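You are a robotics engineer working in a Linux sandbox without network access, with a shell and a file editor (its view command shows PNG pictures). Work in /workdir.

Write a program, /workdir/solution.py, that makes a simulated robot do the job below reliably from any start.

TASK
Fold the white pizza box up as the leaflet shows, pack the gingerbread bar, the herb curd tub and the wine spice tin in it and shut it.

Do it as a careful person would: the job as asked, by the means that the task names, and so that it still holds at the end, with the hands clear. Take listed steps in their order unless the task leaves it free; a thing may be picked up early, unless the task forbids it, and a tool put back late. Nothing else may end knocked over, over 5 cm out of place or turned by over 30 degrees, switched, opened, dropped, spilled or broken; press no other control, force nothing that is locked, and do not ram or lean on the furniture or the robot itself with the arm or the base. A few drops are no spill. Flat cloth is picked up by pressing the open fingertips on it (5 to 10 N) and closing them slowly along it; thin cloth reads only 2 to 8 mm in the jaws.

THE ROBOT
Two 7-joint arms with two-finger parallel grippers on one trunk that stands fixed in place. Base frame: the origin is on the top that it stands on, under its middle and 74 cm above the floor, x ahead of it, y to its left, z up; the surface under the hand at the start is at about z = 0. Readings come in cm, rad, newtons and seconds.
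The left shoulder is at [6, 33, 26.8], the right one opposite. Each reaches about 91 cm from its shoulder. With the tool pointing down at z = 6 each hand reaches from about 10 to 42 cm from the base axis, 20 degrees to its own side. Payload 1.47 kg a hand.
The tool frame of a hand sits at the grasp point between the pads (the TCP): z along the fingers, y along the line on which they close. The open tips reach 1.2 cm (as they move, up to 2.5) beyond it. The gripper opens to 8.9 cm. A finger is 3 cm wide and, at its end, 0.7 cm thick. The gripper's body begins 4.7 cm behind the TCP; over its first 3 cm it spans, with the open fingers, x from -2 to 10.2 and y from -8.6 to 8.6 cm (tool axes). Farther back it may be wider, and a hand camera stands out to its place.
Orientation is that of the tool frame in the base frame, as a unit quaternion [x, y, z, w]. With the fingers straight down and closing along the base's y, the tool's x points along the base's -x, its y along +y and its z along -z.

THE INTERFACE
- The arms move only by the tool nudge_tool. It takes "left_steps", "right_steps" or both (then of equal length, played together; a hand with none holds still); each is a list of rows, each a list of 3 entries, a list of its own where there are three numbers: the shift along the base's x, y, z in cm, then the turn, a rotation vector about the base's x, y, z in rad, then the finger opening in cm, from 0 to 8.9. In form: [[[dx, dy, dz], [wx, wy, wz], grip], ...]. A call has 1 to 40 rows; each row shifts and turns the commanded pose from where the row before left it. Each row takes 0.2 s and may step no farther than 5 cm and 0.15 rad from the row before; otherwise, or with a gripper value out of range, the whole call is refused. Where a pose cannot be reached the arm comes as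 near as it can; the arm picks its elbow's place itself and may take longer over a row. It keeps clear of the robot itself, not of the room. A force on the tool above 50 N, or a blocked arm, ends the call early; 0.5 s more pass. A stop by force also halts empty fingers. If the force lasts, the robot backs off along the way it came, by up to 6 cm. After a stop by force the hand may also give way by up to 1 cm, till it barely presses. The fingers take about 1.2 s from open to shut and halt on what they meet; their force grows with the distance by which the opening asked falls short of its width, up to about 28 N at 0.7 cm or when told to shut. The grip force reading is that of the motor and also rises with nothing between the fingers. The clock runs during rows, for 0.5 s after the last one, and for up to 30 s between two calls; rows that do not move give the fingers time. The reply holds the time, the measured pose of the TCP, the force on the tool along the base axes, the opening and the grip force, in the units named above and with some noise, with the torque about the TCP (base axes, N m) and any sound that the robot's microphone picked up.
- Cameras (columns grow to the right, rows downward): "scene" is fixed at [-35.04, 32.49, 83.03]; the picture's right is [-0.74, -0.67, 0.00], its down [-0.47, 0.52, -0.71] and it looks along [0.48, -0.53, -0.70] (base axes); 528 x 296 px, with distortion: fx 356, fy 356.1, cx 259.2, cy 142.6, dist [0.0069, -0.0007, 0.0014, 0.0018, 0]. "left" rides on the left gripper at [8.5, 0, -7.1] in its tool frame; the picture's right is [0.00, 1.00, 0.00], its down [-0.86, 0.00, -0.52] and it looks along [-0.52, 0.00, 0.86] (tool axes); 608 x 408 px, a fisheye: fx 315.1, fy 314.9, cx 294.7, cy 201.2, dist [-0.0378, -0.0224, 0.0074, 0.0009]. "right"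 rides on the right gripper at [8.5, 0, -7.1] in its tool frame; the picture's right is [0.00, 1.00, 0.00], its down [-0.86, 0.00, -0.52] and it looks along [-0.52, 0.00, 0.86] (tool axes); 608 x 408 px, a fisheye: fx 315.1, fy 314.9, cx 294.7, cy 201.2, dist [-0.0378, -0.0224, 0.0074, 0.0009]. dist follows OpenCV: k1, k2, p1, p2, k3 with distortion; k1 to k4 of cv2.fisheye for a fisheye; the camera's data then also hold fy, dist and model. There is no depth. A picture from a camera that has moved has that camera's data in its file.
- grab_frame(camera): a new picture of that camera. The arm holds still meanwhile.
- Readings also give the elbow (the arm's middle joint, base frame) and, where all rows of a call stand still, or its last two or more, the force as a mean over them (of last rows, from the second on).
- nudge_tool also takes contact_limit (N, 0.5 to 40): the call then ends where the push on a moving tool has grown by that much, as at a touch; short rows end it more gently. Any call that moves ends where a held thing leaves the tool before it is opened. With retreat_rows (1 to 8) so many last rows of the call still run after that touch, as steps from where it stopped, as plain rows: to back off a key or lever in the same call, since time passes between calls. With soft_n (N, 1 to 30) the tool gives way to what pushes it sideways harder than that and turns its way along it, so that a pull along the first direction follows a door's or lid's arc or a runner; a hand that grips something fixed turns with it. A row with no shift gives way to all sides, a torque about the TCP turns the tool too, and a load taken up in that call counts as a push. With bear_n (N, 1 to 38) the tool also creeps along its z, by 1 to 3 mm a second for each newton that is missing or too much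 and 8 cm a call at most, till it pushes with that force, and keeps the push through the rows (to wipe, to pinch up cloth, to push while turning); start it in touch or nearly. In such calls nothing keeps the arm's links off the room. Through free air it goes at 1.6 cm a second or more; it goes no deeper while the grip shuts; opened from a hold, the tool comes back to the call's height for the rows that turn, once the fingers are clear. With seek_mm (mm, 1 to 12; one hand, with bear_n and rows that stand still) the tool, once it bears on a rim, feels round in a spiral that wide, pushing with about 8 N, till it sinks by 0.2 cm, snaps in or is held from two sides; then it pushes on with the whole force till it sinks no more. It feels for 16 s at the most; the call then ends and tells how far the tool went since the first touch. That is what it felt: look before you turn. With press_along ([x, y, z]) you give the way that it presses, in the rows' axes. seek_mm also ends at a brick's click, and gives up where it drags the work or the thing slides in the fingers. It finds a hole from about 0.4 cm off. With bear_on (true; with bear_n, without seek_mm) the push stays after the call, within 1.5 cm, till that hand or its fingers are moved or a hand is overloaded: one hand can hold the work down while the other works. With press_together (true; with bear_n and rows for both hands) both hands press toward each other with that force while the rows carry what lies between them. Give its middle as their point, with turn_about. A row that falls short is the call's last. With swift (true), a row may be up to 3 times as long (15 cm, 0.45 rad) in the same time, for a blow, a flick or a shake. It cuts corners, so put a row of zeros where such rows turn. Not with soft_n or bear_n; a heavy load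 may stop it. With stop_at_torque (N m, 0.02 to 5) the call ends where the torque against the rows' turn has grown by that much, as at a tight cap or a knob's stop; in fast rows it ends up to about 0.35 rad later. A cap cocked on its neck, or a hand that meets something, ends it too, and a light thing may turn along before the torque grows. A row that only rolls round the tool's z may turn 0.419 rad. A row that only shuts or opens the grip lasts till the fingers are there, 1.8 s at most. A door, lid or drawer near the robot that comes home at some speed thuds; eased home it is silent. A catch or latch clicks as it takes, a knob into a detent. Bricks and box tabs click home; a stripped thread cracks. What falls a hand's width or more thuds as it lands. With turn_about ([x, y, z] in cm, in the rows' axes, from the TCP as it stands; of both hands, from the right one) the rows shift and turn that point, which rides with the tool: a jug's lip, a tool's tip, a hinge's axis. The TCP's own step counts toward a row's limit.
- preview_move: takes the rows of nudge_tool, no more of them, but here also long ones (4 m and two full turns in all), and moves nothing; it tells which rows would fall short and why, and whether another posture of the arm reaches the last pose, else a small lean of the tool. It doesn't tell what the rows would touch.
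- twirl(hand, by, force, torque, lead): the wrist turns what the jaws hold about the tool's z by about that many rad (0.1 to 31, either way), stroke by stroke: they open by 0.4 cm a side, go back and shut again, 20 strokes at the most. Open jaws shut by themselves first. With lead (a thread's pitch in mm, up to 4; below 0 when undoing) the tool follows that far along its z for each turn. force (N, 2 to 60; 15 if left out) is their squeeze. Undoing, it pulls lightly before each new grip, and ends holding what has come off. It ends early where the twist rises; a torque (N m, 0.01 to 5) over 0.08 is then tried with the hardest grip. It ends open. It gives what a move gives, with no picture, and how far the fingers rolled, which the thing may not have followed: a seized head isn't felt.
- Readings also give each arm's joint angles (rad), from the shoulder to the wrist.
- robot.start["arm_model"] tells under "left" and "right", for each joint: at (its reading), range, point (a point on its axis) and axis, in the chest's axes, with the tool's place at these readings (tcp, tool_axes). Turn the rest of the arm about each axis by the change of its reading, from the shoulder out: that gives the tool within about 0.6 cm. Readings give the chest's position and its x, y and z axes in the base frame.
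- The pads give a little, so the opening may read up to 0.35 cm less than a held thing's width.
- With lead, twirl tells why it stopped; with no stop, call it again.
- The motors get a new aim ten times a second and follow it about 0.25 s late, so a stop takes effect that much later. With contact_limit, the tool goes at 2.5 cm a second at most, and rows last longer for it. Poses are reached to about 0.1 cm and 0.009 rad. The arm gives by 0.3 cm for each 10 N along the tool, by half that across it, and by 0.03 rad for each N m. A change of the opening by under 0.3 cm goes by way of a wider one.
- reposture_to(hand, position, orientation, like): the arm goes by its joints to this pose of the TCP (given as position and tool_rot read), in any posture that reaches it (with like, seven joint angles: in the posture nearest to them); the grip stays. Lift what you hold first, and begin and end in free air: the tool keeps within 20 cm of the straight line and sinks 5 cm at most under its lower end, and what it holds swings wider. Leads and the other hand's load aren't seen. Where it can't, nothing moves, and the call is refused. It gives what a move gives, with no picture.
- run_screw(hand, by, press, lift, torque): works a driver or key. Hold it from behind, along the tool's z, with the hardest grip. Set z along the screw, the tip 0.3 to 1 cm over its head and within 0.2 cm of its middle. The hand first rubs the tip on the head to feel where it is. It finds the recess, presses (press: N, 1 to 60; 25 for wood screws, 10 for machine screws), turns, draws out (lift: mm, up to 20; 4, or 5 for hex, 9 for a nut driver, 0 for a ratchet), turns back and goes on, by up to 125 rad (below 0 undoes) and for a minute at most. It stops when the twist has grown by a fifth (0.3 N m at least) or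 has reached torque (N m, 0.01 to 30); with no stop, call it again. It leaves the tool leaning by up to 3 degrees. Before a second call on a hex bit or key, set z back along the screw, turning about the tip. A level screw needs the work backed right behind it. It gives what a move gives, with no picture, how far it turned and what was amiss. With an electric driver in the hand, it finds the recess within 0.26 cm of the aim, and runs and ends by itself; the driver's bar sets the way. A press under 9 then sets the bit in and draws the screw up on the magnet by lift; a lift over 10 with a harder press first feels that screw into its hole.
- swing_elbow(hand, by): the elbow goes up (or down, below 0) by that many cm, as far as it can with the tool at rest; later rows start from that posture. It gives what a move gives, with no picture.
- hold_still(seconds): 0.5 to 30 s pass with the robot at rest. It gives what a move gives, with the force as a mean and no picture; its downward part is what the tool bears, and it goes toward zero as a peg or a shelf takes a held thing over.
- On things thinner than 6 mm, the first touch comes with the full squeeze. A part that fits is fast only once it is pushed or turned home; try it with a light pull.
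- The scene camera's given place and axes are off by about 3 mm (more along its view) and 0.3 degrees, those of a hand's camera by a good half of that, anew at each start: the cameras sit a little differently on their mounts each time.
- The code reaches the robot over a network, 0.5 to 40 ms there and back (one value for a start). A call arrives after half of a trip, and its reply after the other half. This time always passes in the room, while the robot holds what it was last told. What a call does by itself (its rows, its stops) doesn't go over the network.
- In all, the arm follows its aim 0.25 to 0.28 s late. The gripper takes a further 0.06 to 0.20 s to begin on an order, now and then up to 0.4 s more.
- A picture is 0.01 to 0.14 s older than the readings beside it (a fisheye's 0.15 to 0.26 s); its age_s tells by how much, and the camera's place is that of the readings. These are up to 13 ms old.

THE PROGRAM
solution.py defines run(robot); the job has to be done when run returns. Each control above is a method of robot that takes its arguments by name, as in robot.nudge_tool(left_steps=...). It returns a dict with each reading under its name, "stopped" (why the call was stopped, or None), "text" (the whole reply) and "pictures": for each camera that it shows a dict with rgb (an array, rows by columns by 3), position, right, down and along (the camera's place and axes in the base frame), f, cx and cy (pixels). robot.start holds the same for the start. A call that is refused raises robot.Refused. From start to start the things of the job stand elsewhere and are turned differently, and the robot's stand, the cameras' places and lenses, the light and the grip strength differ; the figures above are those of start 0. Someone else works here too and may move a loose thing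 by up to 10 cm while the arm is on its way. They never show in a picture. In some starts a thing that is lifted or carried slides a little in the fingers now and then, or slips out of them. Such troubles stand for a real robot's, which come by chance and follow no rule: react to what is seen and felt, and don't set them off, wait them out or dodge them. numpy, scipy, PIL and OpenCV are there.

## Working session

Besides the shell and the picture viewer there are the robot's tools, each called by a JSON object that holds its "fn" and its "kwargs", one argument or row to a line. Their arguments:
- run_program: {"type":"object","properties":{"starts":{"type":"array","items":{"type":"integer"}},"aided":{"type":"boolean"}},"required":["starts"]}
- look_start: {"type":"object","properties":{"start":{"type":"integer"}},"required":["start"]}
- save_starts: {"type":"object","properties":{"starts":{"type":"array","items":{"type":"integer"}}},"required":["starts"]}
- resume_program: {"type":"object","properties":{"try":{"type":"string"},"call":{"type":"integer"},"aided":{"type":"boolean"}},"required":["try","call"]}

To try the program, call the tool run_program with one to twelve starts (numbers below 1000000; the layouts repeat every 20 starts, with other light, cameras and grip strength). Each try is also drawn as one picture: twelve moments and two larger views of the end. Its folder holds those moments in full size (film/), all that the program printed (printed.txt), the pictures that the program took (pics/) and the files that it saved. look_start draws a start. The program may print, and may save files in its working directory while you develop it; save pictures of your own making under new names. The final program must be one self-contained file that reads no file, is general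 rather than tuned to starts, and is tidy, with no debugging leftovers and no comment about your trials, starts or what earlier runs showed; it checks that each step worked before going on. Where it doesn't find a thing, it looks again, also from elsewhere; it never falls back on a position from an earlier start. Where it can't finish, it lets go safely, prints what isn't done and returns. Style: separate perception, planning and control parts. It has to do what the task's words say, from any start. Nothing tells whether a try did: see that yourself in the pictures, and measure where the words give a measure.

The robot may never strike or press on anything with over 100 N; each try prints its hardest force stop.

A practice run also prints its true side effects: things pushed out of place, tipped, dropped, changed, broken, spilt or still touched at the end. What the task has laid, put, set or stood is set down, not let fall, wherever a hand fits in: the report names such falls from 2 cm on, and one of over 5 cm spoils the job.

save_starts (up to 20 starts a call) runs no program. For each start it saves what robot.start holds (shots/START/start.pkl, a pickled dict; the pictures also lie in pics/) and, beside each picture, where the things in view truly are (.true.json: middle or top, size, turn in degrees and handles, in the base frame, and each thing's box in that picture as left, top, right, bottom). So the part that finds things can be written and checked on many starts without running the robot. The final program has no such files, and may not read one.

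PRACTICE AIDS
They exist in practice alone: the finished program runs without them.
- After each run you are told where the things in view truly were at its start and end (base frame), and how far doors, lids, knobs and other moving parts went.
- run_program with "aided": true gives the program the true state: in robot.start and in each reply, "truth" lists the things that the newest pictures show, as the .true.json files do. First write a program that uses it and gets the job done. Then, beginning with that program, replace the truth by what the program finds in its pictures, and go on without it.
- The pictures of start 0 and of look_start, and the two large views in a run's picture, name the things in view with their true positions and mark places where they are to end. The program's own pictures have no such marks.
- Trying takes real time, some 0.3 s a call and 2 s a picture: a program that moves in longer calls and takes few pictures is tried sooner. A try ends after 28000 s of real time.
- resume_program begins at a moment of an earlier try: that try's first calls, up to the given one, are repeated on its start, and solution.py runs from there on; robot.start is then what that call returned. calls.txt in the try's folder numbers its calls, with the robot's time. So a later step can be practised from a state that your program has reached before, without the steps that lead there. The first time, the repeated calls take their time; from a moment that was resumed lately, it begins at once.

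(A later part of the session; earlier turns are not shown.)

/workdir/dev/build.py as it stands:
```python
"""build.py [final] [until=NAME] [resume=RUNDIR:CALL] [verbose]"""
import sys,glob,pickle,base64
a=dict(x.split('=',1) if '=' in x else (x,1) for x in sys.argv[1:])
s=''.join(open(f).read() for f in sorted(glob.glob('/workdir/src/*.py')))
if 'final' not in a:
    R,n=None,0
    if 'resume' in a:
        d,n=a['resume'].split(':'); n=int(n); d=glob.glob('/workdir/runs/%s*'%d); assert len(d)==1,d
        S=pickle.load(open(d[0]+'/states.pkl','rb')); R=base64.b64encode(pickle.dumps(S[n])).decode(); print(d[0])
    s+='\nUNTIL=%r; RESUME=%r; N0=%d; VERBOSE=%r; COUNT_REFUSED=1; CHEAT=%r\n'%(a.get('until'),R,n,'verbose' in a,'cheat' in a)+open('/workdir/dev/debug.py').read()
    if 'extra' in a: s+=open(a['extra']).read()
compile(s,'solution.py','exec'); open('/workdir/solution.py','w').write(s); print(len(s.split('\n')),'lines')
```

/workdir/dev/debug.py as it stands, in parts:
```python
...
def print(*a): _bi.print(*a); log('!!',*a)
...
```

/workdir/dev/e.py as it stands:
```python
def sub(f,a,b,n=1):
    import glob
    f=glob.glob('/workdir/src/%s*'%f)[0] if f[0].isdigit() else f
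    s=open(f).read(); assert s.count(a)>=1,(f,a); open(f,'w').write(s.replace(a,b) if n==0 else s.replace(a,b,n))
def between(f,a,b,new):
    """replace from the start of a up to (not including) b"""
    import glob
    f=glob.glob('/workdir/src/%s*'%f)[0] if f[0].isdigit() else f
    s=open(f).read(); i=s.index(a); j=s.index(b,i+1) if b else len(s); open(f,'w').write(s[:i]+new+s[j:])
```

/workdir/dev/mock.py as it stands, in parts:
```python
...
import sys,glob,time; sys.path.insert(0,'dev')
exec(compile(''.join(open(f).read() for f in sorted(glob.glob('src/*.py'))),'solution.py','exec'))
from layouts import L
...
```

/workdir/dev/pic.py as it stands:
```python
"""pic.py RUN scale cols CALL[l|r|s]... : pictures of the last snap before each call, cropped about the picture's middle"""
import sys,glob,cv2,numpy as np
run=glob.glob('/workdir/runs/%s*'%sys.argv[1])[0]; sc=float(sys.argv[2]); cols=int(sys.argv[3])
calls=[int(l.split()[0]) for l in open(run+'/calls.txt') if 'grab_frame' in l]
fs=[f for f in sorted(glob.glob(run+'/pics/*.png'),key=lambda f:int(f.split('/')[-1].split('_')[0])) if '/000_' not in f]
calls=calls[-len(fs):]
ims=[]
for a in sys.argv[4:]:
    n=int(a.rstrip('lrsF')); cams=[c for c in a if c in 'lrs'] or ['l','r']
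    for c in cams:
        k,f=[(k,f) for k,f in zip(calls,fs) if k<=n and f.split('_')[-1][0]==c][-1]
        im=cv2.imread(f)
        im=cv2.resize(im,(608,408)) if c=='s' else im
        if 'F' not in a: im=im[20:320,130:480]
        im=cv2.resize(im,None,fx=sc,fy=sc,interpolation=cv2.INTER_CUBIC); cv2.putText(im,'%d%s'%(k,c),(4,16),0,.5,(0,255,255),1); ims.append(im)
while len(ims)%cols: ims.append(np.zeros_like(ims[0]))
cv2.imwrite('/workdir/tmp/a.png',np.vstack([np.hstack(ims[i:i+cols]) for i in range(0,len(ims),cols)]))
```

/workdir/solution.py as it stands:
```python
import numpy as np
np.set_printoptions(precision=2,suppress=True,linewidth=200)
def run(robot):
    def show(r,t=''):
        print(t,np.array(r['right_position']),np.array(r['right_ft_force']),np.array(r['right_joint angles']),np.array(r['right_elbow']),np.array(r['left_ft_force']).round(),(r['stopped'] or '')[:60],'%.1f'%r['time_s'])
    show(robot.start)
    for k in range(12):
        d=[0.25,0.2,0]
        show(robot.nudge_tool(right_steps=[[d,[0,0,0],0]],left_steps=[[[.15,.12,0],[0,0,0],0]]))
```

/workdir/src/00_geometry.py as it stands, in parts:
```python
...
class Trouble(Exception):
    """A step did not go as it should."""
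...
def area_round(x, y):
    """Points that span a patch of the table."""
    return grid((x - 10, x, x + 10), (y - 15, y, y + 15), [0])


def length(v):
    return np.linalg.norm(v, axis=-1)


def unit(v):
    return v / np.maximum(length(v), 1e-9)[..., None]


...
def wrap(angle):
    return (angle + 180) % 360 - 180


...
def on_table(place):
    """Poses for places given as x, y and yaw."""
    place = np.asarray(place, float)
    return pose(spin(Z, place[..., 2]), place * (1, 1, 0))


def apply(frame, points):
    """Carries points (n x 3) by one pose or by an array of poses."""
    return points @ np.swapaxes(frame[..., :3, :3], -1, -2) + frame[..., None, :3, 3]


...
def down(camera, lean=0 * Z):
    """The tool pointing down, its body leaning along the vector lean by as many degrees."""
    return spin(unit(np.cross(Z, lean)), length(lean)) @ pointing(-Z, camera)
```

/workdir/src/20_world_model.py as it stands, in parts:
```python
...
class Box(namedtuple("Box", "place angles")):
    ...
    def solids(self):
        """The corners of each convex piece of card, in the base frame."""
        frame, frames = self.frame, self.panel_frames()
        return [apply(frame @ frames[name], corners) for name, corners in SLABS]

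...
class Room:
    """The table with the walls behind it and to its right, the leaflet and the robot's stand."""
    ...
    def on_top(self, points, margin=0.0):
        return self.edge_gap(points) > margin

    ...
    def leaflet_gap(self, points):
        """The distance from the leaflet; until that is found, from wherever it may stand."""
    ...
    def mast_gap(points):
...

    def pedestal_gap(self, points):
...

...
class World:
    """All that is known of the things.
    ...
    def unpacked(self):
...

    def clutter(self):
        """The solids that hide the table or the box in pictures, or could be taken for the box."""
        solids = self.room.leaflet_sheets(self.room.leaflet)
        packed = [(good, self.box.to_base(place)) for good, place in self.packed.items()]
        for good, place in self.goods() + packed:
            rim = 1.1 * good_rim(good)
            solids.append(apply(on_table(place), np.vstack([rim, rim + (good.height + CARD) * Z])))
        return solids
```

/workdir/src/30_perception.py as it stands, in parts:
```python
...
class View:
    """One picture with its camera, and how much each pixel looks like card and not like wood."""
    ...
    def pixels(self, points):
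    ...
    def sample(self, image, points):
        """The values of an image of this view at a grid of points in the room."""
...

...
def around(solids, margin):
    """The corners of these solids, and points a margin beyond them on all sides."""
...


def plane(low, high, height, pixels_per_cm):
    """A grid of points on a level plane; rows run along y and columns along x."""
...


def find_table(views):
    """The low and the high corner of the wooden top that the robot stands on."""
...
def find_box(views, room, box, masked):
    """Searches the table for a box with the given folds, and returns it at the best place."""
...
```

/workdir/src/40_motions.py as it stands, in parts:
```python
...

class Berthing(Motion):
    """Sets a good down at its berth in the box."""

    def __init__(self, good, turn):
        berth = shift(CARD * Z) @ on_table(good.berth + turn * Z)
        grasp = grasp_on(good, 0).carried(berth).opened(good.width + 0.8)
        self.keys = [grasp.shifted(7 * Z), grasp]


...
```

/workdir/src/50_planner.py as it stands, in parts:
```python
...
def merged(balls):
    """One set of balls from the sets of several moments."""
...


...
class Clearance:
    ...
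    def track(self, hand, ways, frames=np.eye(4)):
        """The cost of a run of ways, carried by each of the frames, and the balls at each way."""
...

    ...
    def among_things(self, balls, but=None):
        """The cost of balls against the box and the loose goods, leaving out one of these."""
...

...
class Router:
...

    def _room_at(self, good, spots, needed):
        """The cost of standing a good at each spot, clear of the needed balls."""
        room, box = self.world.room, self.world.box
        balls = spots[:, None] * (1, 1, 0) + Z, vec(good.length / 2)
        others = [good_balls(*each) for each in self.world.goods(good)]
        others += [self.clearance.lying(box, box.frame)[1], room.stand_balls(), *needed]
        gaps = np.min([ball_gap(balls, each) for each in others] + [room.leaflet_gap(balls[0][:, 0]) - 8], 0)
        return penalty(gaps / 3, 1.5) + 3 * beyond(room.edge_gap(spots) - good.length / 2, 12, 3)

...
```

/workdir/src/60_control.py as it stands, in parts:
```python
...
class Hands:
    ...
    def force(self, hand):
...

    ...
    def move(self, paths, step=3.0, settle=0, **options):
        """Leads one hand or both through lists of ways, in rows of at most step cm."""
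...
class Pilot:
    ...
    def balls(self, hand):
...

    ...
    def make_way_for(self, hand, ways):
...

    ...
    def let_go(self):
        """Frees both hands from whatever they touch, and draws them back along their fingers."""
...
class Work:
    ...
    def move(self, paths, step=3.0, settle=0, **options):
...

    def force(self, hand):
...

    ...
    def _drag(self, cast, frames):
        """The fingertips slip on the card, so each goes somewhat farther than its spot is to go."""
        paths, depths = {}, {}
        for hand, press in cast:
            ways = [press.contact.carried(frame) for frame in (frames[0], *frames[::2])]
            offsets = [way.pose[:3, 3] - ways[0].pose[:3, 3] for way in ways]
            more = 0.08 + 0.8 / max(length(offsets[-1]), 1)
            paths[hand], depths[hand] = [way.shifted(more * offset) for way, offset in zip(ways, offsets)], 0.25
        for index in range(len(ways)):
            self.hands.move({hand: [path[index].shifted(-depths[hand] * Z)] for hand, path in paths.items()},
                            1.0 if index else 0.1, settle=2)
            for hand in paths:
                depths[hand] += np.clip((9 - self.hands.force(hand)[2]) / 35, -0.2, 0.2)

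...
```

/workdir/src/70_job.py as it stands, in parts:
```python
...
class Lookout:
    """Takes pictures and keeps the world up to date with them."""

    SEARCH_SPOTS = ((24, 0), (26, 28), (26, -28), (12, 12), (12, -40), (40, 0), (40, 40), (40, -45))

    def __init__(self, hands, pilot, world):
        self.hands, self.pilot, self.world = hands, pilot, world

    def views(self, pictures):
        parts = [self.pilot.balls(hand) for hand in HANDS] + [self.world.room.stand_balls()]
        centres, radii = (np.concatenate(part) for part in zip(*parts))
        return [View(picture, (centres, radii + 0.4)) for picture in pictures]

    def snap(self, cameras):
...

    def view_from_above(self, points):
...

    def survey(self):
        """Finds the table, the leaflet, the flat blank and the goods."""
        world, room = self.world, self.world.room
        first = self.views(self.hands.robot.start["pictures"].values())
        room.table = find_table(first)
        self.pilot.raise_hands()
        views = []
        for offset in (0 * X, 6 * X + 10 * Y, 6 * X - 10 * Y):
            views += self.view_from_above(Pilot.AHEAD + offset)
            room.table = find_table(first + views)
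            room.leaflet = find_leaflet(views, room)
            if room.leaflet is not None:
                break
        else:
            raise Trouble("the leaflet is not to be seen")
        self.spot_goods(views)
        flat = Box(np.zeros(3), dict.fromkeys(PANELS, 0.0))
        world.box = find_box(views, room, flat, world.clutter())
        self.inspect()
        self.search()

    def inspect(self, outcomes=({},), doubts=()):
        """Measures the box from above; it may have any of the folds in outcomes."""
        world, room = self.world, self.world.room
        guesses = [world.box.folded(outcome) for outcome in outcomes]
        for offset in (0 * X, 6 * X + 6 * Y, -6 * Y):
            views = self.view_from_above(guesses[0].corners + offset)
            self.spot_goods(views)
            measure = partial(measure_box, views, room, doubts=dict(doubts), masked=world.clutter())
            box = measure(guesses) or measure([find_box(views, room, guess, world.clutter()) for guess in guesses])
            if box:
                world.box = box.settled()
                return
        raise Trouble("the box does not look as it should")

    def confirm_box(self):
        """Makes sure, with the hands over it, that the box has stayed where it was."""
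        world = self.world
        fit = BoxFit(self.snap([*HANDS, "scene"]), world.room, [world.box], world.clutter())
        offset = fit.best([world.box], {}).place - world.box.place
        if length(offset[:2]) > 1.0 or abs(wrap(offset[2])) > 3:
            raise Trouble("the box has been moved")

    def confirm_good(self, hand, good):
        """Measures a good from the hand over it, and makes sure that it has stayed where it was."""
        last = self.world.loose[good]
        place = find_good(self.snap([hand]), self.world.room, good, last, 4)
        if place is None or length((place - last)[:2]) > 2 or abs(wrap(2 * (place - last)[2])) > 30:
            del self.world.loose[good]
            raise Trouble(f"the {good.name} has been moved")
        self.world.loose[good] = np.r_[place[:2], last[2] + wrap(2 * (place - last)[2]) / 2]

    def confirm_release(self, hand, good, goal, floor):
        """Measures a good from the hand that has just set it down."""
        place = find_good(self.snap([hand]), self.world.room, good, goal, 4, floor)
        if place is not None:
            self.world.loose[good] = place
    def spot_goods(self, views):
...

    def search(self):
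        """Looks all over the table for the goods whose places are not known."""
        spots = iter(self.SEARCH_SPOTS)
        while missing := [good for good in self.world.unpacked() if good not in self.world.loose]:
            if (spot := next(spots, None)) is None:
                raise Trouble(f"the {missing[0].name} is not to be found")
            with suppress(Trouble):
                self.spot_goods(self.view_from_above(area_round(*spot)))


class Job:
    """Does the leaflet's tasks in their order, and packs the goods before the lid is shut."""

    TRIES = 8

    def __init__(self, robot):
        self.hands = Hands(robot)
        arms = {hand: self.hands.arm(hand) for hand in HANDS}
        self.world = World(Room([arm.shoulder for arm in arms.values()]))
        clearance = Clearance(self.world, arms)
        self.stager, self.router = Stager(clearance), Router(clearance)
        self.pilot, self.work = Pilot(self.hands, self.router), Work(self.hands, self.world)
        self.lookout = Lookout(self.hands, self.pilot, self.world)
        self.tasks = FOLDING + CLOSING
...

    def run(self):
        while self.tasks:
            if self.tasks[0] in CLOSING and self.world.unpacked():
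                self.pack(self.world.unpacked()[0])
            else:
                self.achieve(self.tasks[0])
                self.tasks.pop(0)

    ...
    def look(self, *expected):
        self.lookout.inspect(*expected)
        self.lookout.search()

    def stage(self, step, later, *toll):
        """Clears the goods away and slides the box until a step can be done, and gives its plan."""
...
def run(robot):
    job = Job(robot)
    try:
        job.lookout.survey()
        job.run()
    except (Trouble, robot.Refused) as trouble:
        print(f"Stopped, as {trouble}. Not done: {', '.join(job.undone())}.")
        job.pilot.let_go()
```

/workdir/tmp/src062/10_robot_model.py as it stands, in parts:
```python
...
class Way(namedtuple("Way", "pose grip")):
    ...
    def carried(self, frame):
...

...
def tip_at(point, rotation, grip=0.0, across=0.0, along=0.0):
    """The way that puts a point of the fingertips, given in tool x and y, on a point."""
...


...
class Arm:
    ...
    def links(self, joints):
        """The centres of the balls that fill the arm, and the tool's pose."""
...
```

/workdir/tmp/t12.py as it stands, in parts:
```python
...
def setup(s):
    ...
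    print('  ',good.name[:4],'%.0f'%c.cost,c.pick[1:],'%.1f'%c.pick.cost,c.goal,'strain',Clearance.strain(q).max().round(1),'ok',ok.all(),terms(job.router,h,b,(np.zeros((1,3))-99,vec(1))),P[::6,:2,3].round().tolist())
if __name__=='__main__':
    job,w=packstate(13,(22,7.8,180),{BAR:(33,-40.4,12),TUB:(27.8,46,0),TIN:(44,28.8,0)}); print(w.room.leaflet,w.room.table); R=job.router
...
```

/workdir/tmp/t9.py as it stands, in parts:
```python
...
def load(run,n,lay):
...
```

{"fn": "resume_program", "kwargs": {
  "try": "074_start107",
  "call": 49,
  "aided": false
}}

```text
start 107: the program ran to its end; ended at 127 s after 12 calls; force stops 0; side effects: pbox is still touched; pbox inner is still touched; picture: runs/075_start107/film.png
truly, at the start (base frame, cm): white pizza box middle [16.3, -14.4, 0.2], turned 170.0 degrees; gingerbread bar middle [29.8, -62.7, 1.0], turned 36.0 degrees; white pizza box inside top [16.3, -14.6, 0.3], turned 170.0 degrees; herb curd tub middle [34.8, 9.8, 1.3], turned -58.0 degrees; wine spice tin middle [10.7, 13.0, 1.1], turned -13.0 degrees; leaflet middle [48.4, -19.9, 13.3], turned -93.0 degrees; white pizza box left lid wing middle [21.8, -37.7, 0.2], turned to 0.0 degrees (shut 90.0, open 0.0); white pizza box left front ear middle [28.7, -5.2, 0.2], turned to -0.0 degrees (shut 90.0, open 0.0); white pizza box left back ear middle [24.7, -27.1, 0.2], turned to 0.0 degrees (shut 90.0, open 0.0); white pizza box lid flap middle [10.7, -45.6, 0.2], turned to 0.0 degrees (shut 90.0, open 0.0); white pizza box lid middle [12.5, -35.7, 0.2], turned to 0.0 degrees (shut 90.0, open 0.0); white pizza box left side middle [26.7, -16.3, 0.2], turned to 0.0 degrees (shut 90.0, open 0.0); white pizza box back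 wall middle [14.4, -25.3, 0.2], turned to -0.0 degrees (shut 90.0, open 0.0); white pizza box wall top middle [18.8, -0.8, 0.2], turned to -0.0 degrees (shut 90.0, open 0.0); white pizza box front wall middle [18.3, -3.5, 0.2], turned to -0.0 degrees (shut 90.0, open 0.0); white pizza box inner wall middle [19.3, 1.8, 0.2], turned to 0.0 degrees (shut 90.0, open 0.0)
truly, at the end (base frame, cm): white pizza box middle [18.5, -13.3, 0.2], turned 171.0 degrees; gingerbread bar middle [29.8, -62.7, 1.0], turned 36.0 degrees; white pizza box inside top [18.4, -13.4, 0.3], turned 171.0 degrees; herb curd tub middle [34.8, 9.8, 1.3], turned -58.0 degrees; wine spice tin middle [10.7, 13.0, 1.1], turned -13.0 degrees; white pizza box inner wall middle [21.0, 3.1, 0.2], turned to 0.1 degrees (shut 90.0, open 0.0); white pizza box wall top middle [20.6, 0.4, 0.2], turned to -0.1 degrees (shut 90.0, open 0.0); white pizza box left side middle [28.8, -14.9, 1.0], turned to 19.9 degrees (shut 90.0, open 0.0); white pizza box front wall middle [20.2, -2.3, 0.2], turned to 0.0 degrees (shut 90.0, open 0.0); white pizza box right front ear middle [9.8, -0.5, 0.2], turned to 0.0 degrees (shut 90.0, open 0.0); white pizza box left front ear middle [30.5, -3.7, 1.0], turned to -0.0 degrees (shut 90.0, open 0.0); white pizza box left back ear middle [27.1, -25.7, 1.0], turned to 0.0 degrees (shut 90.0, open 0.0); white pizza box right side middle [8.0, -11.7, 0.2], turned to 0.1 degrees (shut 90.0, open 0.0); white pizza box back wall middle [16.8, -24.2, 0.2], turned to 0.0 degrees (shut 90.0, open 0.0); white pizza box right back ear middle [6.4, -22.6, 0.2], turned to 0.1 degrees (shut 90.0, open 0.0); leaflet middle [48.4, -19.9, 13.3], turned -93.0 degrees
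truly, parts that move: white pizza box left lid wing turns from 90 (shut) to 0 (open) degrees: 0 at the start, 0 to 0 on the way, -0 at the end; white pizza box left front ear turns from 90 (shut) to 0 (open) degrees: -0 at the start, -0 to -0 on the way, -0 at the end; white pizza box left back ear turns from 90 (shut) to 0 (open) degrees: 0 at the start, 0 to 0 on the way, 0 at the end; white pizza box lid flap turns from 90 (shut) to 0 (open) degrees: 0 at the start, 0 to 0 on the way, -0 at the end; white pizza box lid turns from 90 (shut) to 0 (open) degrees: 0 at the start, 0 to 0 on the way, -0 at the end; white pizza box left side turns from 90 (shut) to 0 (open) degrees: 0 at the start, 0 to 49.1 on the way, 19.9 at the end; white pizza box back wall turns from 90 (shut) to 0 (open) degrees: -0 at the start, -0 to 0.1 on the way, 0 at the end; white pizza box wall top turns from 90 (shut) to 0 (open) degrees: -0 at the start, -0.1 to -0 on the way, -0.1 at the end
 [ 21.94 -11.49   2.75] [-1.8 -2.4  9. ] [ 0.89 -0.19  0.05  2.96  0.03  0.37  1.09] [  5.48 -33.03  56.68] [-2.  3. 10.]  117.6
 [ 22.15 -11.29   2.74] [-2.4 -2.5  8.1] [ 0.89 -0.18  0.05  2.95  0.03  0.37  1.09] [  5.61 -32.8   56.57] [-3.  0.  8.]  118.4
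 [ 22.39 -11.07   2.71] [-3.4 -4.9 10.4] [ 0.88 -0.17  0.05  2.94  0.02  0.37  1.09] [  5.88 -32.62  56.08] [-3.  0.  8.]  119.1
 [ 22.67 -10.9    2.71] [-1.9 -3.7 11.1] [ 0.88 -0.16  0.05  2.93  0.02  0.37  1.09] [  6.19 -32.27  56.71] [-4.  0.  7.]  119.8
 [ 22.92 -10.66   2.72] [-2.3 -2.4  9.6] [ 0.88 -0.15  0.05  2.92  0.02  0.37  1.09] [  6.34 -31.98  56.69] [-2. -1.  7.]  120.6
 [ 23.09 -10.53   2.71] [-4.5 -3.6 11.3] [ 0.87 -0.14  0.05  2.91  0.02  0.38  1.09] [  6.44 -32.07  56.47] [-2. -0.  7.]  121.3
 [ 23.37 -10.3    2.71] [-4.2 -3.7 11.2] [ 0.87 -0.13  0.05  2.9   0.02  0.37  1.09] [  6.67 -31.83  56.64] [-1. -1.  6.]  122.1
 [ 23.61 -10.09   2.73] [-2.  -3.  10.1] [ 0.87 -0.12  0.05  2.89  0.02  0.38  1.08] [  6.71 -31.47  56.49] [-4. -1.  7.]  122.8
 [23.82 -9.92  2.71] [-4.3 -4.6 11.2] [ 0.87 -0.11  0.05  2.88  0.01  0.38  1.08] [  7.09 -31.44  56.61] [-3. -1.  6.]  123.6
 [24.19 -9.69  2.7 ] [-4.4 -2.4 11.6] [ 0.87 -0.1   0.04  2.87  0.01  0.38  1.08] [  7.16 -31.07  56.66] [-1. -0.  7.]  124.3
 [24.4  -9.56  2.7 ] [-4.  -4.2 11.5] [ 0.86 -0.09  0.04  2.86  0.01  0.38  1.08] [  7.24 -31.15  56.4 ] [-1. -1.  7.]  125.1
 [24.61 -9.37  2.71] [-4.1 -3.4 11.3] [ 0.86 -0.08  0.04  2.85  0.01  0.38  1.08] [  7.57 -30.53  56.5 ] [-3. -2.  6.]  125.8
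 [24.91 -9.11  2.71] [-5.1 -4.  12.6] [ 0.86 -0.07  0.04  2.83  0.01  0.38  1.07] [  8.02 -30.42  56.34] [-2. -1.  9.]  126.5
```

```bash
cd /workdir; grep "rep R" runs/074_start104/all.txt | tail -3 | cut -c1-120; cat > tmp/t14.py <<'EOF'
src=open('tmp/t12.py').read(); exec(src[:src.index("if __name__")])
import pickle
job,w=setup(4); S=pickle.load(open('runs/074_start104/states.pkl','rb')); k=max(S); print(S[k]['leaflet'],w.room.leaflet,S[k]['box'][0])
arm=job.router.arms['right']; import re
qs=[np.array([float(x) for x in m.split()]) for m in re.findall(r'rep R.*q\[([^\]]*)\]',open('runs/074_start104/all.txt').read())[-2:]]
path=np.linspace(qs[0],qs[1],15); b=arm.balls(path,0); print(arm.links(path)[1][::2,:3,3]); g=(w.room.leaflet_gap(b[0])-b[1]); print(g.min(1),g.argmin(1))
EOF
python3 tmp/t14.py 2>&1 | tail -12; sed -n '/^#273/,/^#290/p' runs/074_start104/all.txt | grep -v hol | cut -c1-130
```

```text
#269 498 rep R(0.09 18.30 34.72) w0.00 F(0 -0 0) q[ 0.7 -0.9  0.   2.5  0.1  1.2  0.7] d(0.0 0.2 0)  
#275 508 rep R(2.11 7.54 8.36) w0.00 F(1 0 -0) q[ 1.1 -0.   0.   2.5 -0.4  0.7 -1.4] d(0.1 0.1 0)  
#297 556 rep R(-4.37 31.27 32.23) w0.00 F(1 1 0) q[-0.4 -0.8 -0.   2.5  0.7  1.8 -2. ] d(0.4 0.5 0)  
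maxrss MB 80.45703125
[  45.   -31.5 -106. ] [ 43.6 -30.7 252. ] [ 31.7   7.8 164.8]
[[ 27.1  -0.2   8.7]
 [ 31.6  -6.9  11.8]
 [ 33.3 -13.2  14.9]
 [ 33.  -18.1  18. ]
 [ 31.8 -21.4  21.5]
 [ 30.4 -23.3  25.4]
 [ 29.1 -24.1  29.7]
 [ 28.  -24.3  34.5]]
[15.4 12.8 11.1 10.   9.5  9.4  9.2  9.4  9.9 10.8 11.8 13.1 14.5 16.1 17.7] [0 1 1 1 1 9 9 9 9 9 9 9 9 9 9]
```

```bash
cd /workdir; cat > tmp/ed.py <<'EOF'
exec(open('dev/e.py').read())
sub('60','''                            1.0 if index else 0.1, settle=2)''','''                            0.4 if index else 0.1, settle=2)''')
sub('60','np.clip((9 - self.hands.force(hand)[2]) / 35, -0.2, 0.2)','np.clip((7 - self.hands.force(hand)[2]) / 45, -0.2, 0.2)')
open('/workdir/src/30_perception.py','a').write('''

def shade(view, masked):
    """For each pixel, how much darker than the wood round it it is, and whether it tells."""
    red = cv2.GaussianBlur(view.rgb[..., 0], (0, 0), 1) + 10
    round_it = cv2.morphologyEx(red, cv2.MORPH_CLOSE, np.ones((41, 41)))
    telling = np.uint8(view.open)
    for corners in masked:
        cv2.fillConvexPoly(telling, cv2.convexHull(np.int32(view.pixels(corners))), 0)
    return np.float32(np.dstack([np.clip(1 - red / round_it, 0, 0.4) * (view.cardness < 0) * telling, telling]))


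def find_tipped_bar(views, room, masked):
    """The place of the bar if it stands on a long edge, with its almonds toward its own -y, or None.

    From above it then shows only as a dark strip.
    """
    points = plane(*room.table, BAR.width / 2, 2)
    shades = np.array([view.sample(shade(view, masked), points) for view in views])
    seen = shades[..., 1].sum(0)
    dark = np.float32(shades[..., 0].sum(0) / np.maximum(seen, 1.5) * room.on_top(points, 3))
    x, y = np.meshgrid(*2 * [np.arange(-8, 8.5, 0.5)])

    def peak(yaw):
        u, v = np.abs(x * cos(yaw) + y * sin(yaw)), np.abs(y * cos(yaw) - x * sin(yaw))
        parts = (u < 4.5) & (v < 1), (u < 4.5) & (v > 3.5) & (v < 5), (u > 6) & (u < 8) & (v < 1)
        strip, beside, ends = (cv2.filter2D(dark, -1, np.float32(part / part.sum())) for part in parts)
        likeness = strip - np.maximum(beside, ends)
        return likeness.max(), (*points.reshape(-1, 3)[likeness.argmax(), :2], yaw)

    likeness, place = max(map(peak, range(0, 180, 10)))
    if likeness < 0.15:
        return None
    frame = on_table(vec(*place))
    middle = apply(frame, plane((-4.5, -1.5), (4.5, 1.5), BAR.width / 2, 6))
    almonds = sum(unit(view.eye - frame[:3, 3]) @ frame[:3, 1]
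                  * ((view.sample(view.cardness, middle) > 0).mean() - 0.02) for view in views)
    return vec(*place) + 180 * (almonds > 0) * Z
''')
EOF
python3 tmp/ed.py; cat > tmp/t15.py <<'EOF'
import sys,glob,json; src=''.join(open(f).read() for f in sorted(glob.glob('src/*.py')))
exec(src.replace("    if likeness < 0.15:","    print('L %.2f'%likeness,np.array(place),end=' ')\n    if likeness < 0.15:").replace("    return vec(*place) + 180","    print('alm %.3f'%almonds,end=' ');return vec(*place) + 180"))
np.set_printoptions(precision=1,suppress=True)
def view(f):
    j=json.load(open(f.replace('.png','.json'))); j['rgb']=cv2.imread(f)[...,::-1]; return View(j,(np.zeros((0,3)),np.zeros(0)))
fs=sorted(glob.glob('runs/073_start118/pics/*.png'),key=lambda f:int(f.split('/')[-1].split('_')[0]))
room=Room([vec(6,33,27),vec(6,-33,27)]); room.table=find_table([view(f) for f in fs[:9]]); print(room.table)
k=[i for i,f in enumerate(fs) if '153_left' in f][0]
for i in list(range(3,15,3))+list(range(k,len(fs),3)):
    V=[view(f) for f in fs[i:i+3]]; print(fs[i][-12:],end=' '); print(find_tipped_bar(V,room,[]))
EOF
python3 tmp/t15.py
```

```text
(array([ -7., -62.]), array([62., 58.]))
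006_left.png L 0.25 [ 22.5  28.5 140. ] alm -0.003 [ 22.5  28.5 140. ]
013_left.png L 0.15 [  0.5 -27.5  40. ] None
020_left.png L 0.22 [ 22.   28.5 130. ] alm 0.049 [ 22.   28.5 310. ]
033_left.png L 0.20 [22.5 28.5  0. ] alm 0.007 [ 22.5  28.5 180. ]
153_left.png L 0.21 [ 22.   28.5 140. ] alm 0.081 [ 22.   28.5 320. ]
159_left.png L 0.20 [30.5  0.5 50. ] alm 0.109 [ 30.5   0.5 230. ]
165_left.png L 0.19 [22.5 29.   0. ] alm 0.023 [ 22.5  29.  180. ]
171_left.png L 0.19 [ 33.  -40.5  90. ] alm -0.014 [ 33.  -40.5  90. ]
177_left.png L 0.21 [ 32.  -40.5 110. ] alm -0.004 [ 32.  -40.5 110. ]
183_left.png L 0.19 [ 28.5 -16.  110. ] alm 0.182 [ 28.5 -16.  290. ]
189_left.png L 0.23 [30.5  0.  60. ] alm 0.002 [ 30.5   0.  240. ]
195_left.png L 0.21 [ 29.5 -12.  110. ] alm -0.007 [ 29.5 -12.  110. ]
202_left.png L 0.22 [ 29. -17. 110.] alm 0.042 [ 29. -17. 290.]
```

```bash
cd /workdir; python3 - <<'EOF'
exec(open('dev/e.py').read())
sub('30','''        cv2.fillConvexPoly(telling, cv2.convexHull(np.int32(view.pixels(corners))), 0)
    return np.float32(np.dstack([np.clip''','''        cv2.fillConvexPoly(telling, cv2.convexHull(np.int32(view.pixels(around([corners], 2.5)))), 0)
    return np.float32(np.dstack([np.clip''')
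EOF
cat >> tmp/t15.py <<'EOF'
EOF
python3 - <<'EOF'
s=open('/workdir/tmp/t15.py').read(); s=s[:s.index('for i in list')]
s+='''
V=[view(f) for f in fs[k:k+3]]; w=World(room); room.leaflet=vec(45.4,-3.9,-84); w.loose={TUB:vec(28,43.2,0),TIN:vec(23.1,32.3,0)}
b=Box(vec(0,0,0),{**dict.fromkeys(PANELS,0),'left side':90,'left front ear':-40,'left back ear':-40}); w.box=find_box(V,room,b,w.clutter()); print(w.box.place)
M=w.clutter()+w.box.solids(); ims=[]
for i in list(range(k,len(fs),3)):
    V=[view(f) for f in fs[i:i+3]]; print(fs[i][-12:],end=' '); print(find_tipped_bar(V,room,M))
    if len(ims)<3:
        P=plane(*room.table,2.25,2); ims.append(np.hstack([v.sample(shade(v,M),P)[...,0] for v in V]))
cv2.imwrite('tmp/a.png',np.uint8(np.hstack(ims)*600))
'''
open('/workdir/tmp/t15.py','w').write(s)
EOF
python3 tmp/t15.py
```

```text
(array([ -7., -62.]), array([62., 58.]))
[ 18.5  -7.5 175.5]
153_left.png L 0.22 [ 32.  -40.5 120. ] alm -0.005 [ 32.  -40.5 120. ]
159_left.png L 0.18 [ 32.  -39.5 100. ] alm -0.007 [ 32.  -39.5 100. ]
165_left.png L 0.18 [ 32. -40. 110.] alm 0.003 [ 32. -40. 290.]
171_left.png L 0.18 [ 32.5 -41.  120. ] alm -0.003 [ 32.5 -41.  120. ]
177_left.png L 0.22 [ 32. -40. 110.] alm -0.005 [ 32. -40. 110.]
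183_left.png L 0.12 [ 32. -40. 100.] None
189_left.png L 0.19 [ 32.5 -40.  100. ] alm 0.002 [ 32.5 -40.  280. ]
195_left.png L 0.18 [ 34.5 -41.   80. ] alm -0.014 [ 34.5 -41.   80. ]
202_left.png L 0.17 [ 33.5 -40.5 130. ] alm 0.003 [ 33.5 -40.5 310. ]
```

View /workdir/tmp/a.png

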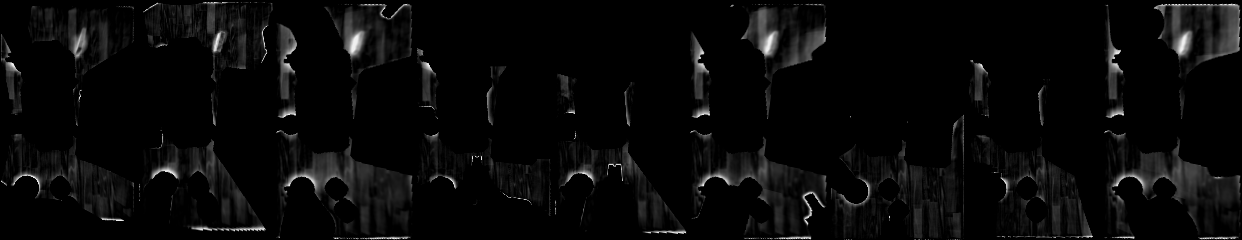

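```bash
cd /workdir; cat > tmp/ed.py <<'EOF'
exec(open('dev/e.py').read())
between('30','def shade(view',None,'''def shade(view, points, masked):
    """For a grid of points, how much darker than the wood round them they show, and whether that tells."""
    telling = np.uint8(view.open)
    for corners in masked:
        cv2.fillConvexPoly(telling, cv2.convexHull(np.int32(view.pixels(around([corners], 2.5)))), 0)
    red, cardness, telling = (view.sample(image, points) for image in (view.rgb[..., 0], view.cardness, telling))
    red = cv2.GaussianBlur(red, (0, 0), 0.7) + 10
    round_them = cv2.morphologyEx(red, cv2.MORPH_CLOSE, np.ones((17, 17)))
    return np.clip(1 - red / round_them, 0, 0.4) * (cardness < 0) * telling, telling


def find_tipped_bar(views, room, masked, near=0 * Z, radius=np.inf):
    """The place of the bar if it stands on a long edge, which shows as a dark strip, or None."""
    points = plane(*room.table, BAR.width / 2, 2)
    dark, seen = np.sum([shade(view, points, masked) for view in views], 0)
    dark = np.float32(dark / np.maximum(seen, len(views) / 2) * room.on_top(points, 3))
    x, y = np.meshgrid(*2 * [np.arange(-8, 8.5, 0.5)])

    def likeness_at(yaw):
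        u, v = np.abs(x * cos(yaw) + y * sin(yaw)), np.abs(y * cos(yaw) - x * sin(yaw))
        parts = (u < 4.5) & (v < 1), (u < 4.5) & (v > 3.5) & (v < 5), (u > 6) & (u < 8) & (v < 1)
        strip, beside, ends = (cv2.filter2D(dark, -1, np.float32(part / part.sum())) for part in parts)
        return (strip - np.maximum(beside, ends)) * (length((points - near)[..., :2]) < radius)

    likeness = np.max([likeness_at(yaw) for yaw in range(0, 180, 15)], 0)
    if likeness.max() < 0.14:
        return None
    middle = points.reshape(-1, 3)[likeness.argmax()]
    weights = np.maximum(dark - 0.15, 1e-6) * (length(points - middle) < 6.5)
    middle = np.average(points.reshape(-1, 3), 0, weights.ravel())
    yaw = np.angle((weights * ((points - middle) @ (1, 1j, 0)) ** 2).sum(), True) / 2
    return vec(*middle[:2], near[2] + wrap(2 * (yaw - near[2])) / 2)


def shows_almonds(view, place):
    """Tells whether the face of a bar on edge that is turned to the camera has pale spots."""
    face = plane((-4, -1.5), (4, 1.5), BAR.width / 2, 8) - BAR.height / 2 * Y
    return (view.sample(view.cardness, apply(on_table(place), face)) > 0).mean() > 0.04
''')
sub('40','''class Berthing(Motion):''','''class Topple(Motion):
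    """Closed fingers that push over a bar that stands on edge, in the bar's frame."""

    keys = [tip_at(vec(0, y, z), down(-Y)) for y, z in ((-4, 11), (-4, 3.7), (0.8, 3.4), (0.8, 11))]


class Berthing(Motion):''')
sub('50','''    def _room_at(self''','''    def toppling(self, place):
        """The cost of pushing over a bar that stands on edge at a place, the hand for it and its ways."""
        ways, options = [way.carried(on_table(place)) for way in Topple.keys], []
        for hand in HANDS:
            cost, balls = self.clearance.track(hand, ways)
            options.append((cost + self.clearance.among_things(merged(balls)), hand, ways))
        return min(options)

    def _room_at(self''')
sub('70','''    SEARCH_SPOTS = ((24, 0), (26, 28), (26, -28), (12, 12), (12, -40), (40, 0), (40, 40), (40, -45))

''','')
sub('70','''        self.inspect()
        self.search()
''','''        self.inspect()
''')
between('70','    def search(self)','class Job:','''    def spot_tipped_bar(self, views, *near):
        return find_tipped_bar(views, self.world.room, self.world.clutter() + self.world.box.solids(), *near)


''')
sub('70','''    TRIES = 8
''','''    TRIES = 8
    SEARCH_SPOTS = ((24, 0), (26, 28), (26, -28), (12, 12), (12, -40), (40, 0), (40, 40), (40, -45))
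''')
sub('70','''    def run(self):
        while self.tasks:''','''    def run(self):
        self.lookout.survey()
        self.search()
        while self.tasks:''')
sub('70','''        job.lookout.survey()
''','')
sub('70','''        self.lookout.search()

''','''        self.search()

    def search(self):
        """Looks all over the table for the goods whose places are not known."""
        lookout, spots = self.lookout, iter(2 * self.SEARCH_SPOTS)
        while missing := self.world.missing():
            if (spot := next(spots, None)) is None:
                raise Trouble(f"the {missing[0].name} is not to be found")
            try:
                views = lookout.view_from_above(area_round(*spot))
                lookout.spot_goods(views)
                if BAR in self.world.missing() and (place := lookout.spot_tipped_bar(views)) is not None:
                    self.lay_bar_flat(place)
            except Trouble as trouble:
                print(f"Could not go on with the search there, as {trouble}.")
                self.pilot.let_go()

    def lay_bar_flat(self, place):
        """Looks at a bar on edge from both sides, and pushes it over from that with the almonds."""
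        for turn in (0, 180):
            cost, hand, ways = self.router.toppling(place + turn * Z)
            if cost > CLASH:
                continue
            self.pilot.make_way_for(hand, ways)
            self.pilot.go(hand, ways[0])
            views = self.lookout.snap([hand])
            self.lookout.spot_goods(views)
            seen = self.lookout.spot_tipped_bar(views, place + turn * Z, 4)
            if BAR in self.world.loose or seen is None:
                return
            if shows_almonds(views[0], seen):
                ways = [way.carried(on_table(seen)) for way in Topple.keys]
                self.hands.move({hand: ways}, step=0.5, contact_limit=10)
                self.lookout.spot_goods(self.lookout.view_from_above(area_round(*seen[:2])))
                return

''')
sub('20','''    def clutter(self):''','''    def missing(self):
        return [good for good in self.unpacked() if good not in self.loose]

    def clutter(self):''')
EOF
python3 tmp/ed.py; sed -i 's/    if likeness < 0.15:/    if likeness.max() < 0.14:/g; s/likeness,np.array(place)/likeness.max()/' tmp/t15.py; sed -i '/if len(ims)<3/,$d' tmp/t15.py; cat >> tmp/t15.py <<'EOF'
for r,lay in (('072_start20',0),('072_start25',5),('072_start33',13),('072_start39',19)):
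    import pickle
    D=[d for d in pickle.load(open('runs/%s/data.pkl'%r,'rb')) if d['kind']=='inspect'][::6]
    fs=sorted(glob.glob('runs/%s/pics/*.png'%r),key=lambda f:int(f.split('/')[-1].split('_')[0]))[3:]
    G={g.name:g for g in GOODS}
    for d in D:
        w.room.table=d['table']; w.room.leaflet=d['leaflet']; w.loose={G[n]:p for n,p in d['loose'].items()}; w.packed={G[n]:p for n,p in d['packed'].items()}; w.box=Box(d['truth'][0],{**d['box'][1],**d['truth'][1]})
        V=[view(fs[c['grab']-1]) for c in d['cams']]; print(find_tipped_bar(V,room,w.clutter()+w.box.solids()),end='; ')
    print()
EOF
python3 tmp/t15.py
```

```text
(array([ -7., -62.]), array([62., 58.]))
[ 18.5  -7.5 175.5]
153_left.png L 0.22 [ 32.2 -40.7 -70.3]
159_left.png L 0.17 [ 32.2 -40.4 -73. ]
165_left.png L 0.16 [ 32.3 -40.6 -73.1]
171_left.png L 0.21 [ 32.6 -40.5 -74.7]
177_left.png L 0.18 [ 31.7 -38.7 -73.6]
183_left.png L 0.14 [ 32.3 -40.4 -56.8]
189_left.png L 0.18 [ 32.3 -40.5 -72.5]
195_left.png L 0.17 [ 34.  -41.2 -84.3]
202_left.png L 0.19 [ 33.4 -40.6 -69.1]
L 0.10 None; L 0.14 [ -0.3 -29.3  56.5]; L 0.11 None; L 0.12 None; L 0.16 [ 29.8 -64.1  79.5]; 
L 0.18 [19.9 30.8 32.1]; L 0.14 None; L 0.14 [20.3 33.5 36.4]; L 0.15 [ -0.5 -29.   49. ]; L 0.15 [20.4 33.9 51.2]; L 0.13 None; 
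L 0.15 [ 12.9 -32.4 -89.6]; L 0.14 [ 6.  -2.4 55.1]; L 0.12 None; L 0.16 [ -1.1 -29.   50.9]; L 0.16 [ -0.9 -29.2  53.6]; L 0.14 [ -0.7 -28.7  37.6]; L 0.13 None; 
L 0.14 [ -1.5 -29.3  29.5]; L 0.17 [ -0.7 -28.5  44.5]; L 0.18 [ -0.8 -28.4  45.2]; L 0.13 None; L 0.15 [ 29.3 -66.8 -81.4]; L 0.16 [ -0.8 -28.4  46.8]; 
```

```bash
cd /workdir; python3 - <<'EOF'
exec(open('dev/e.py').read())
sub('30','''    dark = np.float32(dark / np.maximum(seen, len(views) / 2) * room.on_top(points, 3))
''','''    free = room.on_top(points, 3) & (np.minimum(room.mast_gap(points), room.pedestal_gap(points)) > 3)
    dark = np.float32(free * dark / np.maximum(seen, len(views) / 2))
''')
import pickle,numpy as np
S=pickle.load(open('runs/074_start118/states.pkl','rb')); print(list(S)); s=dict(S[min(S)])
a=dict(s['box'][1]); a.update({'left side':92,'left front ear':-40,'left back ear':-40}); s['box']=(np.array([18.5,-7.5,175.5]),a); s['loose'].pop('gingerbread bar'); s['left']-=1
pickle.dump({127:s},open('runs/073_start118/states.pkl','wb'))
EOF
python3 dev/build.py resume=073_start118:127 "until=lift the right side"
```

```text
[13, 63, 82, 107, 152, 222, 259, 298, 318, 338, 365, 385, 432]
/workdir/runs/073_start118
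2907 lines
```

{"fn": "resume_program", "kwargs": {
  "try": "073_start118",
  "call": 127,
  "aided": true
}}

```text
start 118: the program ran to its end; ended at 280 s after 12 calls; force stops 2, the hardest at 50 N; side effects: none; picture: runs/076_start118/film.png
truly, at the start (base frame, cm): white pizza box middle [20.0, 7.0, 0.2], turned 174.0 degrees; gingerbread bar middle [37.7, -39.9, 1.0], turned 103.0 degrees; white pizza box inside top [20.0, 6.9, 0.3], turned 174.0 degrees; herb curd tub middle [28.0, 43.2, 1.3], turned 167.0 degrees; wine spice tin middle [23.1, 32.3, 1.1], turned -30.0 degrees; leaflet middle [45.4, -3.9, 13.3], turned -84.0 degrees; white pizza box left side middle [30.6, 6.0, 0.2], turned to 0.0 degrees (shut 90.0, open 0.0); white pizza box left back ear middle [29.5, -4.9, 0.2], turned to 0.0 degrees (shut 90.0, open 0.0); white pizza box left front ear middle [31.6, 17.2, 0.2], turned to -0.0 degrees (shut 90.0, open 0.0); white pizza box left lid wing middle [27.4, -15.7, 0.2], turned to 0.0 degrees (shut 90.0, open 0.0); white pizza box back wall middle [19.0, -4.0, 0.2], turned to -0.0 degrees (shut 90.0, open 0.0); white pizza box front wall middle [21.1, 18.1, 0.2], turned to -0.0 degrees (shut 90.0, open 0.0); white pizza box inner wall middle [21.6, 23.5, 0.2], turned to 0.0 degrees (shut 90.0, open 0.0); white pizza box wall top middle [21.4, 20.8, 0.2], turned to -0.0 degrees (shut 90.0, open 0.0); white pizza box lid middle [17.9, -14.5, 0.2], turned to 0.0 degrees (shut 90.0, open 0.0)
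truly, at the end (base frame, cm): white pizza box middle [18.9, -7.3, 0.2], turned 176.0 degrees; gingerbread bar middle [33.7, -40.8, 2.3], turned 104.0 degrees; white pizza box inside top [18.8, -7.5, 0.3], turned 176.0 degrees; herb curd tub middle [28.0, 43.2, 1.3], turned 167.0 degrees; wine spice tin middle [23.1, 32.3, 1.1], turned -30.0 degrees; white pizza box left lid wing middle [26.9, -29.8, 0.2], turned to 0.0 degrees (shut 90.0, open 0.0); white pizza box lid flap middle [16.6, -38.9, 0.2], turned to 0.0 degrees (shut 90.0, open 0.0); white pizza box left back ear middle [27.9, -18.3, 2.6], turned to -41.5 degrees (shut 90.0, open 0.0); white pizza box lid middle [17.3, -28.9, 0.2], turned to -0.0 degrees (shut 90.0, open 0.0); white pizza box back wall middle [18.1, -18.3, 0.2], turned to 0.0 degrees (shut 90.0, open 0.0); white pizza box right lid wing middle [7.8, -28.5, 0.2], turned to 0.0 degrees (shut 90.0, open 0.0); white pizza box left side middle [26.9, -7.8, 2.6], turned to 92.7 degrees (shut 90.0, open 0.0); leaflet middle [45.4, -3.9, 13.3], turned -84.0 degrees; white pizza box inner wall middle [20.0, 9.2, 0.2], turned to -0.0 degrees (shut 90.0, open 0.0); white pizza box left front ear middle [29.5, 2.5, 2.6], turned to -41.4 degrees (shut 90.0, open 0.0); white pizza box right back ear middle [7.6, -17.5, 0.2], turned to 0.1 degrees (shut 90.0, open 0.0)
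truly, parts that move: white pizza box left side turns from 90 (shut) to 0 (open) degrees: 0 at the start, 0 to 161.5 on the way, 92.7 at the end; white pizza box left back ear turns from 90 (shut) to 0 (open) degrees: 0 at the start, -78.9 to 0.1 on the way, -41.5 at the end; white pizza box left front ear turns from 90 (shut) to 0 (open) degrees: -0 at the start, -78.9 to 0.2 on the way, -41.4 at the end; white pizza box left lid wing turns from 90 (shut) to 0 (open) degrees: 0 at the start, 0 to 0 on the way, 0 at the end; white pizza box back wall turns from 90 (shut) to 0 (open) degrees: -0 at the start, -0 to 0.2 on the way, 0 at the end; white pizza box front wall turns from 90 (shut) to 0 (open) degrees: -0 at the start, -0 to -0 on the way, 0 at the end; white pizza box inner wall turns from 90 (shut) to 0 (open) degrees: 0 at the start, 0 to 0 on the way, -0 at the end; white pizza box wall top turns from 90 (shut) to 0 (open) degrees: -0 at the start, -0 to 0.4 on the way, 0.4 at the end
```

```bash
cd /workdir; cut -c1-170 runs/076_start118/all.txt; ls runs/076_start118/pics; python3 dev/pic.py 076_start118 1 1 140rF
```

```text
#128 262 rep L(-6.79 -29.69 32.33) w0.00 F(-0 -0 0) q[-0.3 -0.8 -0.   2.5  0.7  1.8 -1.8] d(-0.4 -0.2 0)  head pan, tilt: [0.127, 1.114] stops so far: 2, the hardest at 5
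#129 264 rep R(-10.14 13.27 32.33) w0.00 F(-0 -0 -0) q[-0.3 -0.8 -0.   2.5  0.7  1.8 -1.8] d(-0.4 -0.2 0)  head pan, tilt: [0.127, 1.114] stops so far: 2, the hardest at 
#130 265 hol d(-0.4 -0.2 0)  head pan, tilt: [0.127, 1.114] stops so far: 2, the hardest at 50 N
#134 273 rep R(-12.38 33.47 11.02) w0.00 F(0 1 -1) q[-0.4 -0.7  0.   2.9  0.   0.9  2.4] d(-0.4 -0.2 0)  head pan, tilt: [0.127, 1.114] stops so far: 2, the hardest at 50
#135 274 hol d(-0.4 -0.2 0)  head pan, tilt: [0.127, 1.114] stops so far: 2, the hardest at 50 N
#137 279 rep R(-19.58 29.90 11.02) w0.00 F(0 0 -1) q[-0.2 -0.4 -0.   2.8 -0.   0.8 -0.6] d(-0.4 -0.2 0)  head pan, tilt: [0.127, 1.114] stops so far: 2, the hardest at 50
#138 280 hol d(-0.4 -0.2 0)  head pan, tilt: [0.127, 1.114] stops so far: 2, the hardest at 50 N
>>> enough
>>> END cpu 5 real 19 LS=93 LFE=-41 LBE=-42
156_left.json
156_left.png
157_right.json
157_right.png
158_scene.json
158_scene.png
161_right.json
161_right.png
165_right.json
165_right.png
```

View /workdir/tmp/a.png

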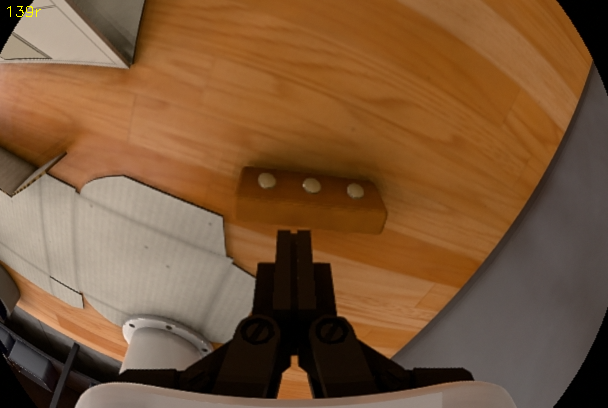

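```bash
cd /workdir; python3 - <<'EOF'
exec(open('dev/e.py').read())
sub('70','''            self.lookout.spot_goods(views)
            seen = self.lookout.spot_tipped_bar(views, place + turn * Z, 4)
            if BAR in self.world.loose or seen is None:
                return
            if shows_almonds(views[0], seen):''','''            seen = self.lookout.spot_tipped_bar(views, place + turn * Z, 4)
            if seen is not None and shows_almonds(views[0], seen):''')
s=open('tmp/t15.py').read(); s=s[:s.index('for i in list')]
s+='''
for f,yaw in (('161_right',-73),('165_right',107)):
    v=view('runs/076_start118/pics/%s.png'%f); p=find_tipped_bar([v],room,M,vec(32.2,-40.6,yaw),4); print(p)
    if p is not None:
        face = plane((-4, -1.5), (4, 1.5), BAR.width / 2, 8) - BAR.height / 2 * Y; c=v.sample(v.cardness, apply(on_table(p), face)); print((c>0).mean(),(c>-.5).mean(),c.max())
'''
open('tmp/t16.py','w').write(s)
EOF
python3 tmp/t16.py
```

```text
(array([ -7., -62.]), array([62., 58.]))
[ 18.5  -7.5 175.5]
L 0.31 [ 32.6 -41.3 -81.6]
0.0 0.046223958333333336 0.0
L 0.30 [ 34.4 -40.8 107.5]
0.007161458333333333 0.212890625 0.3022575
```

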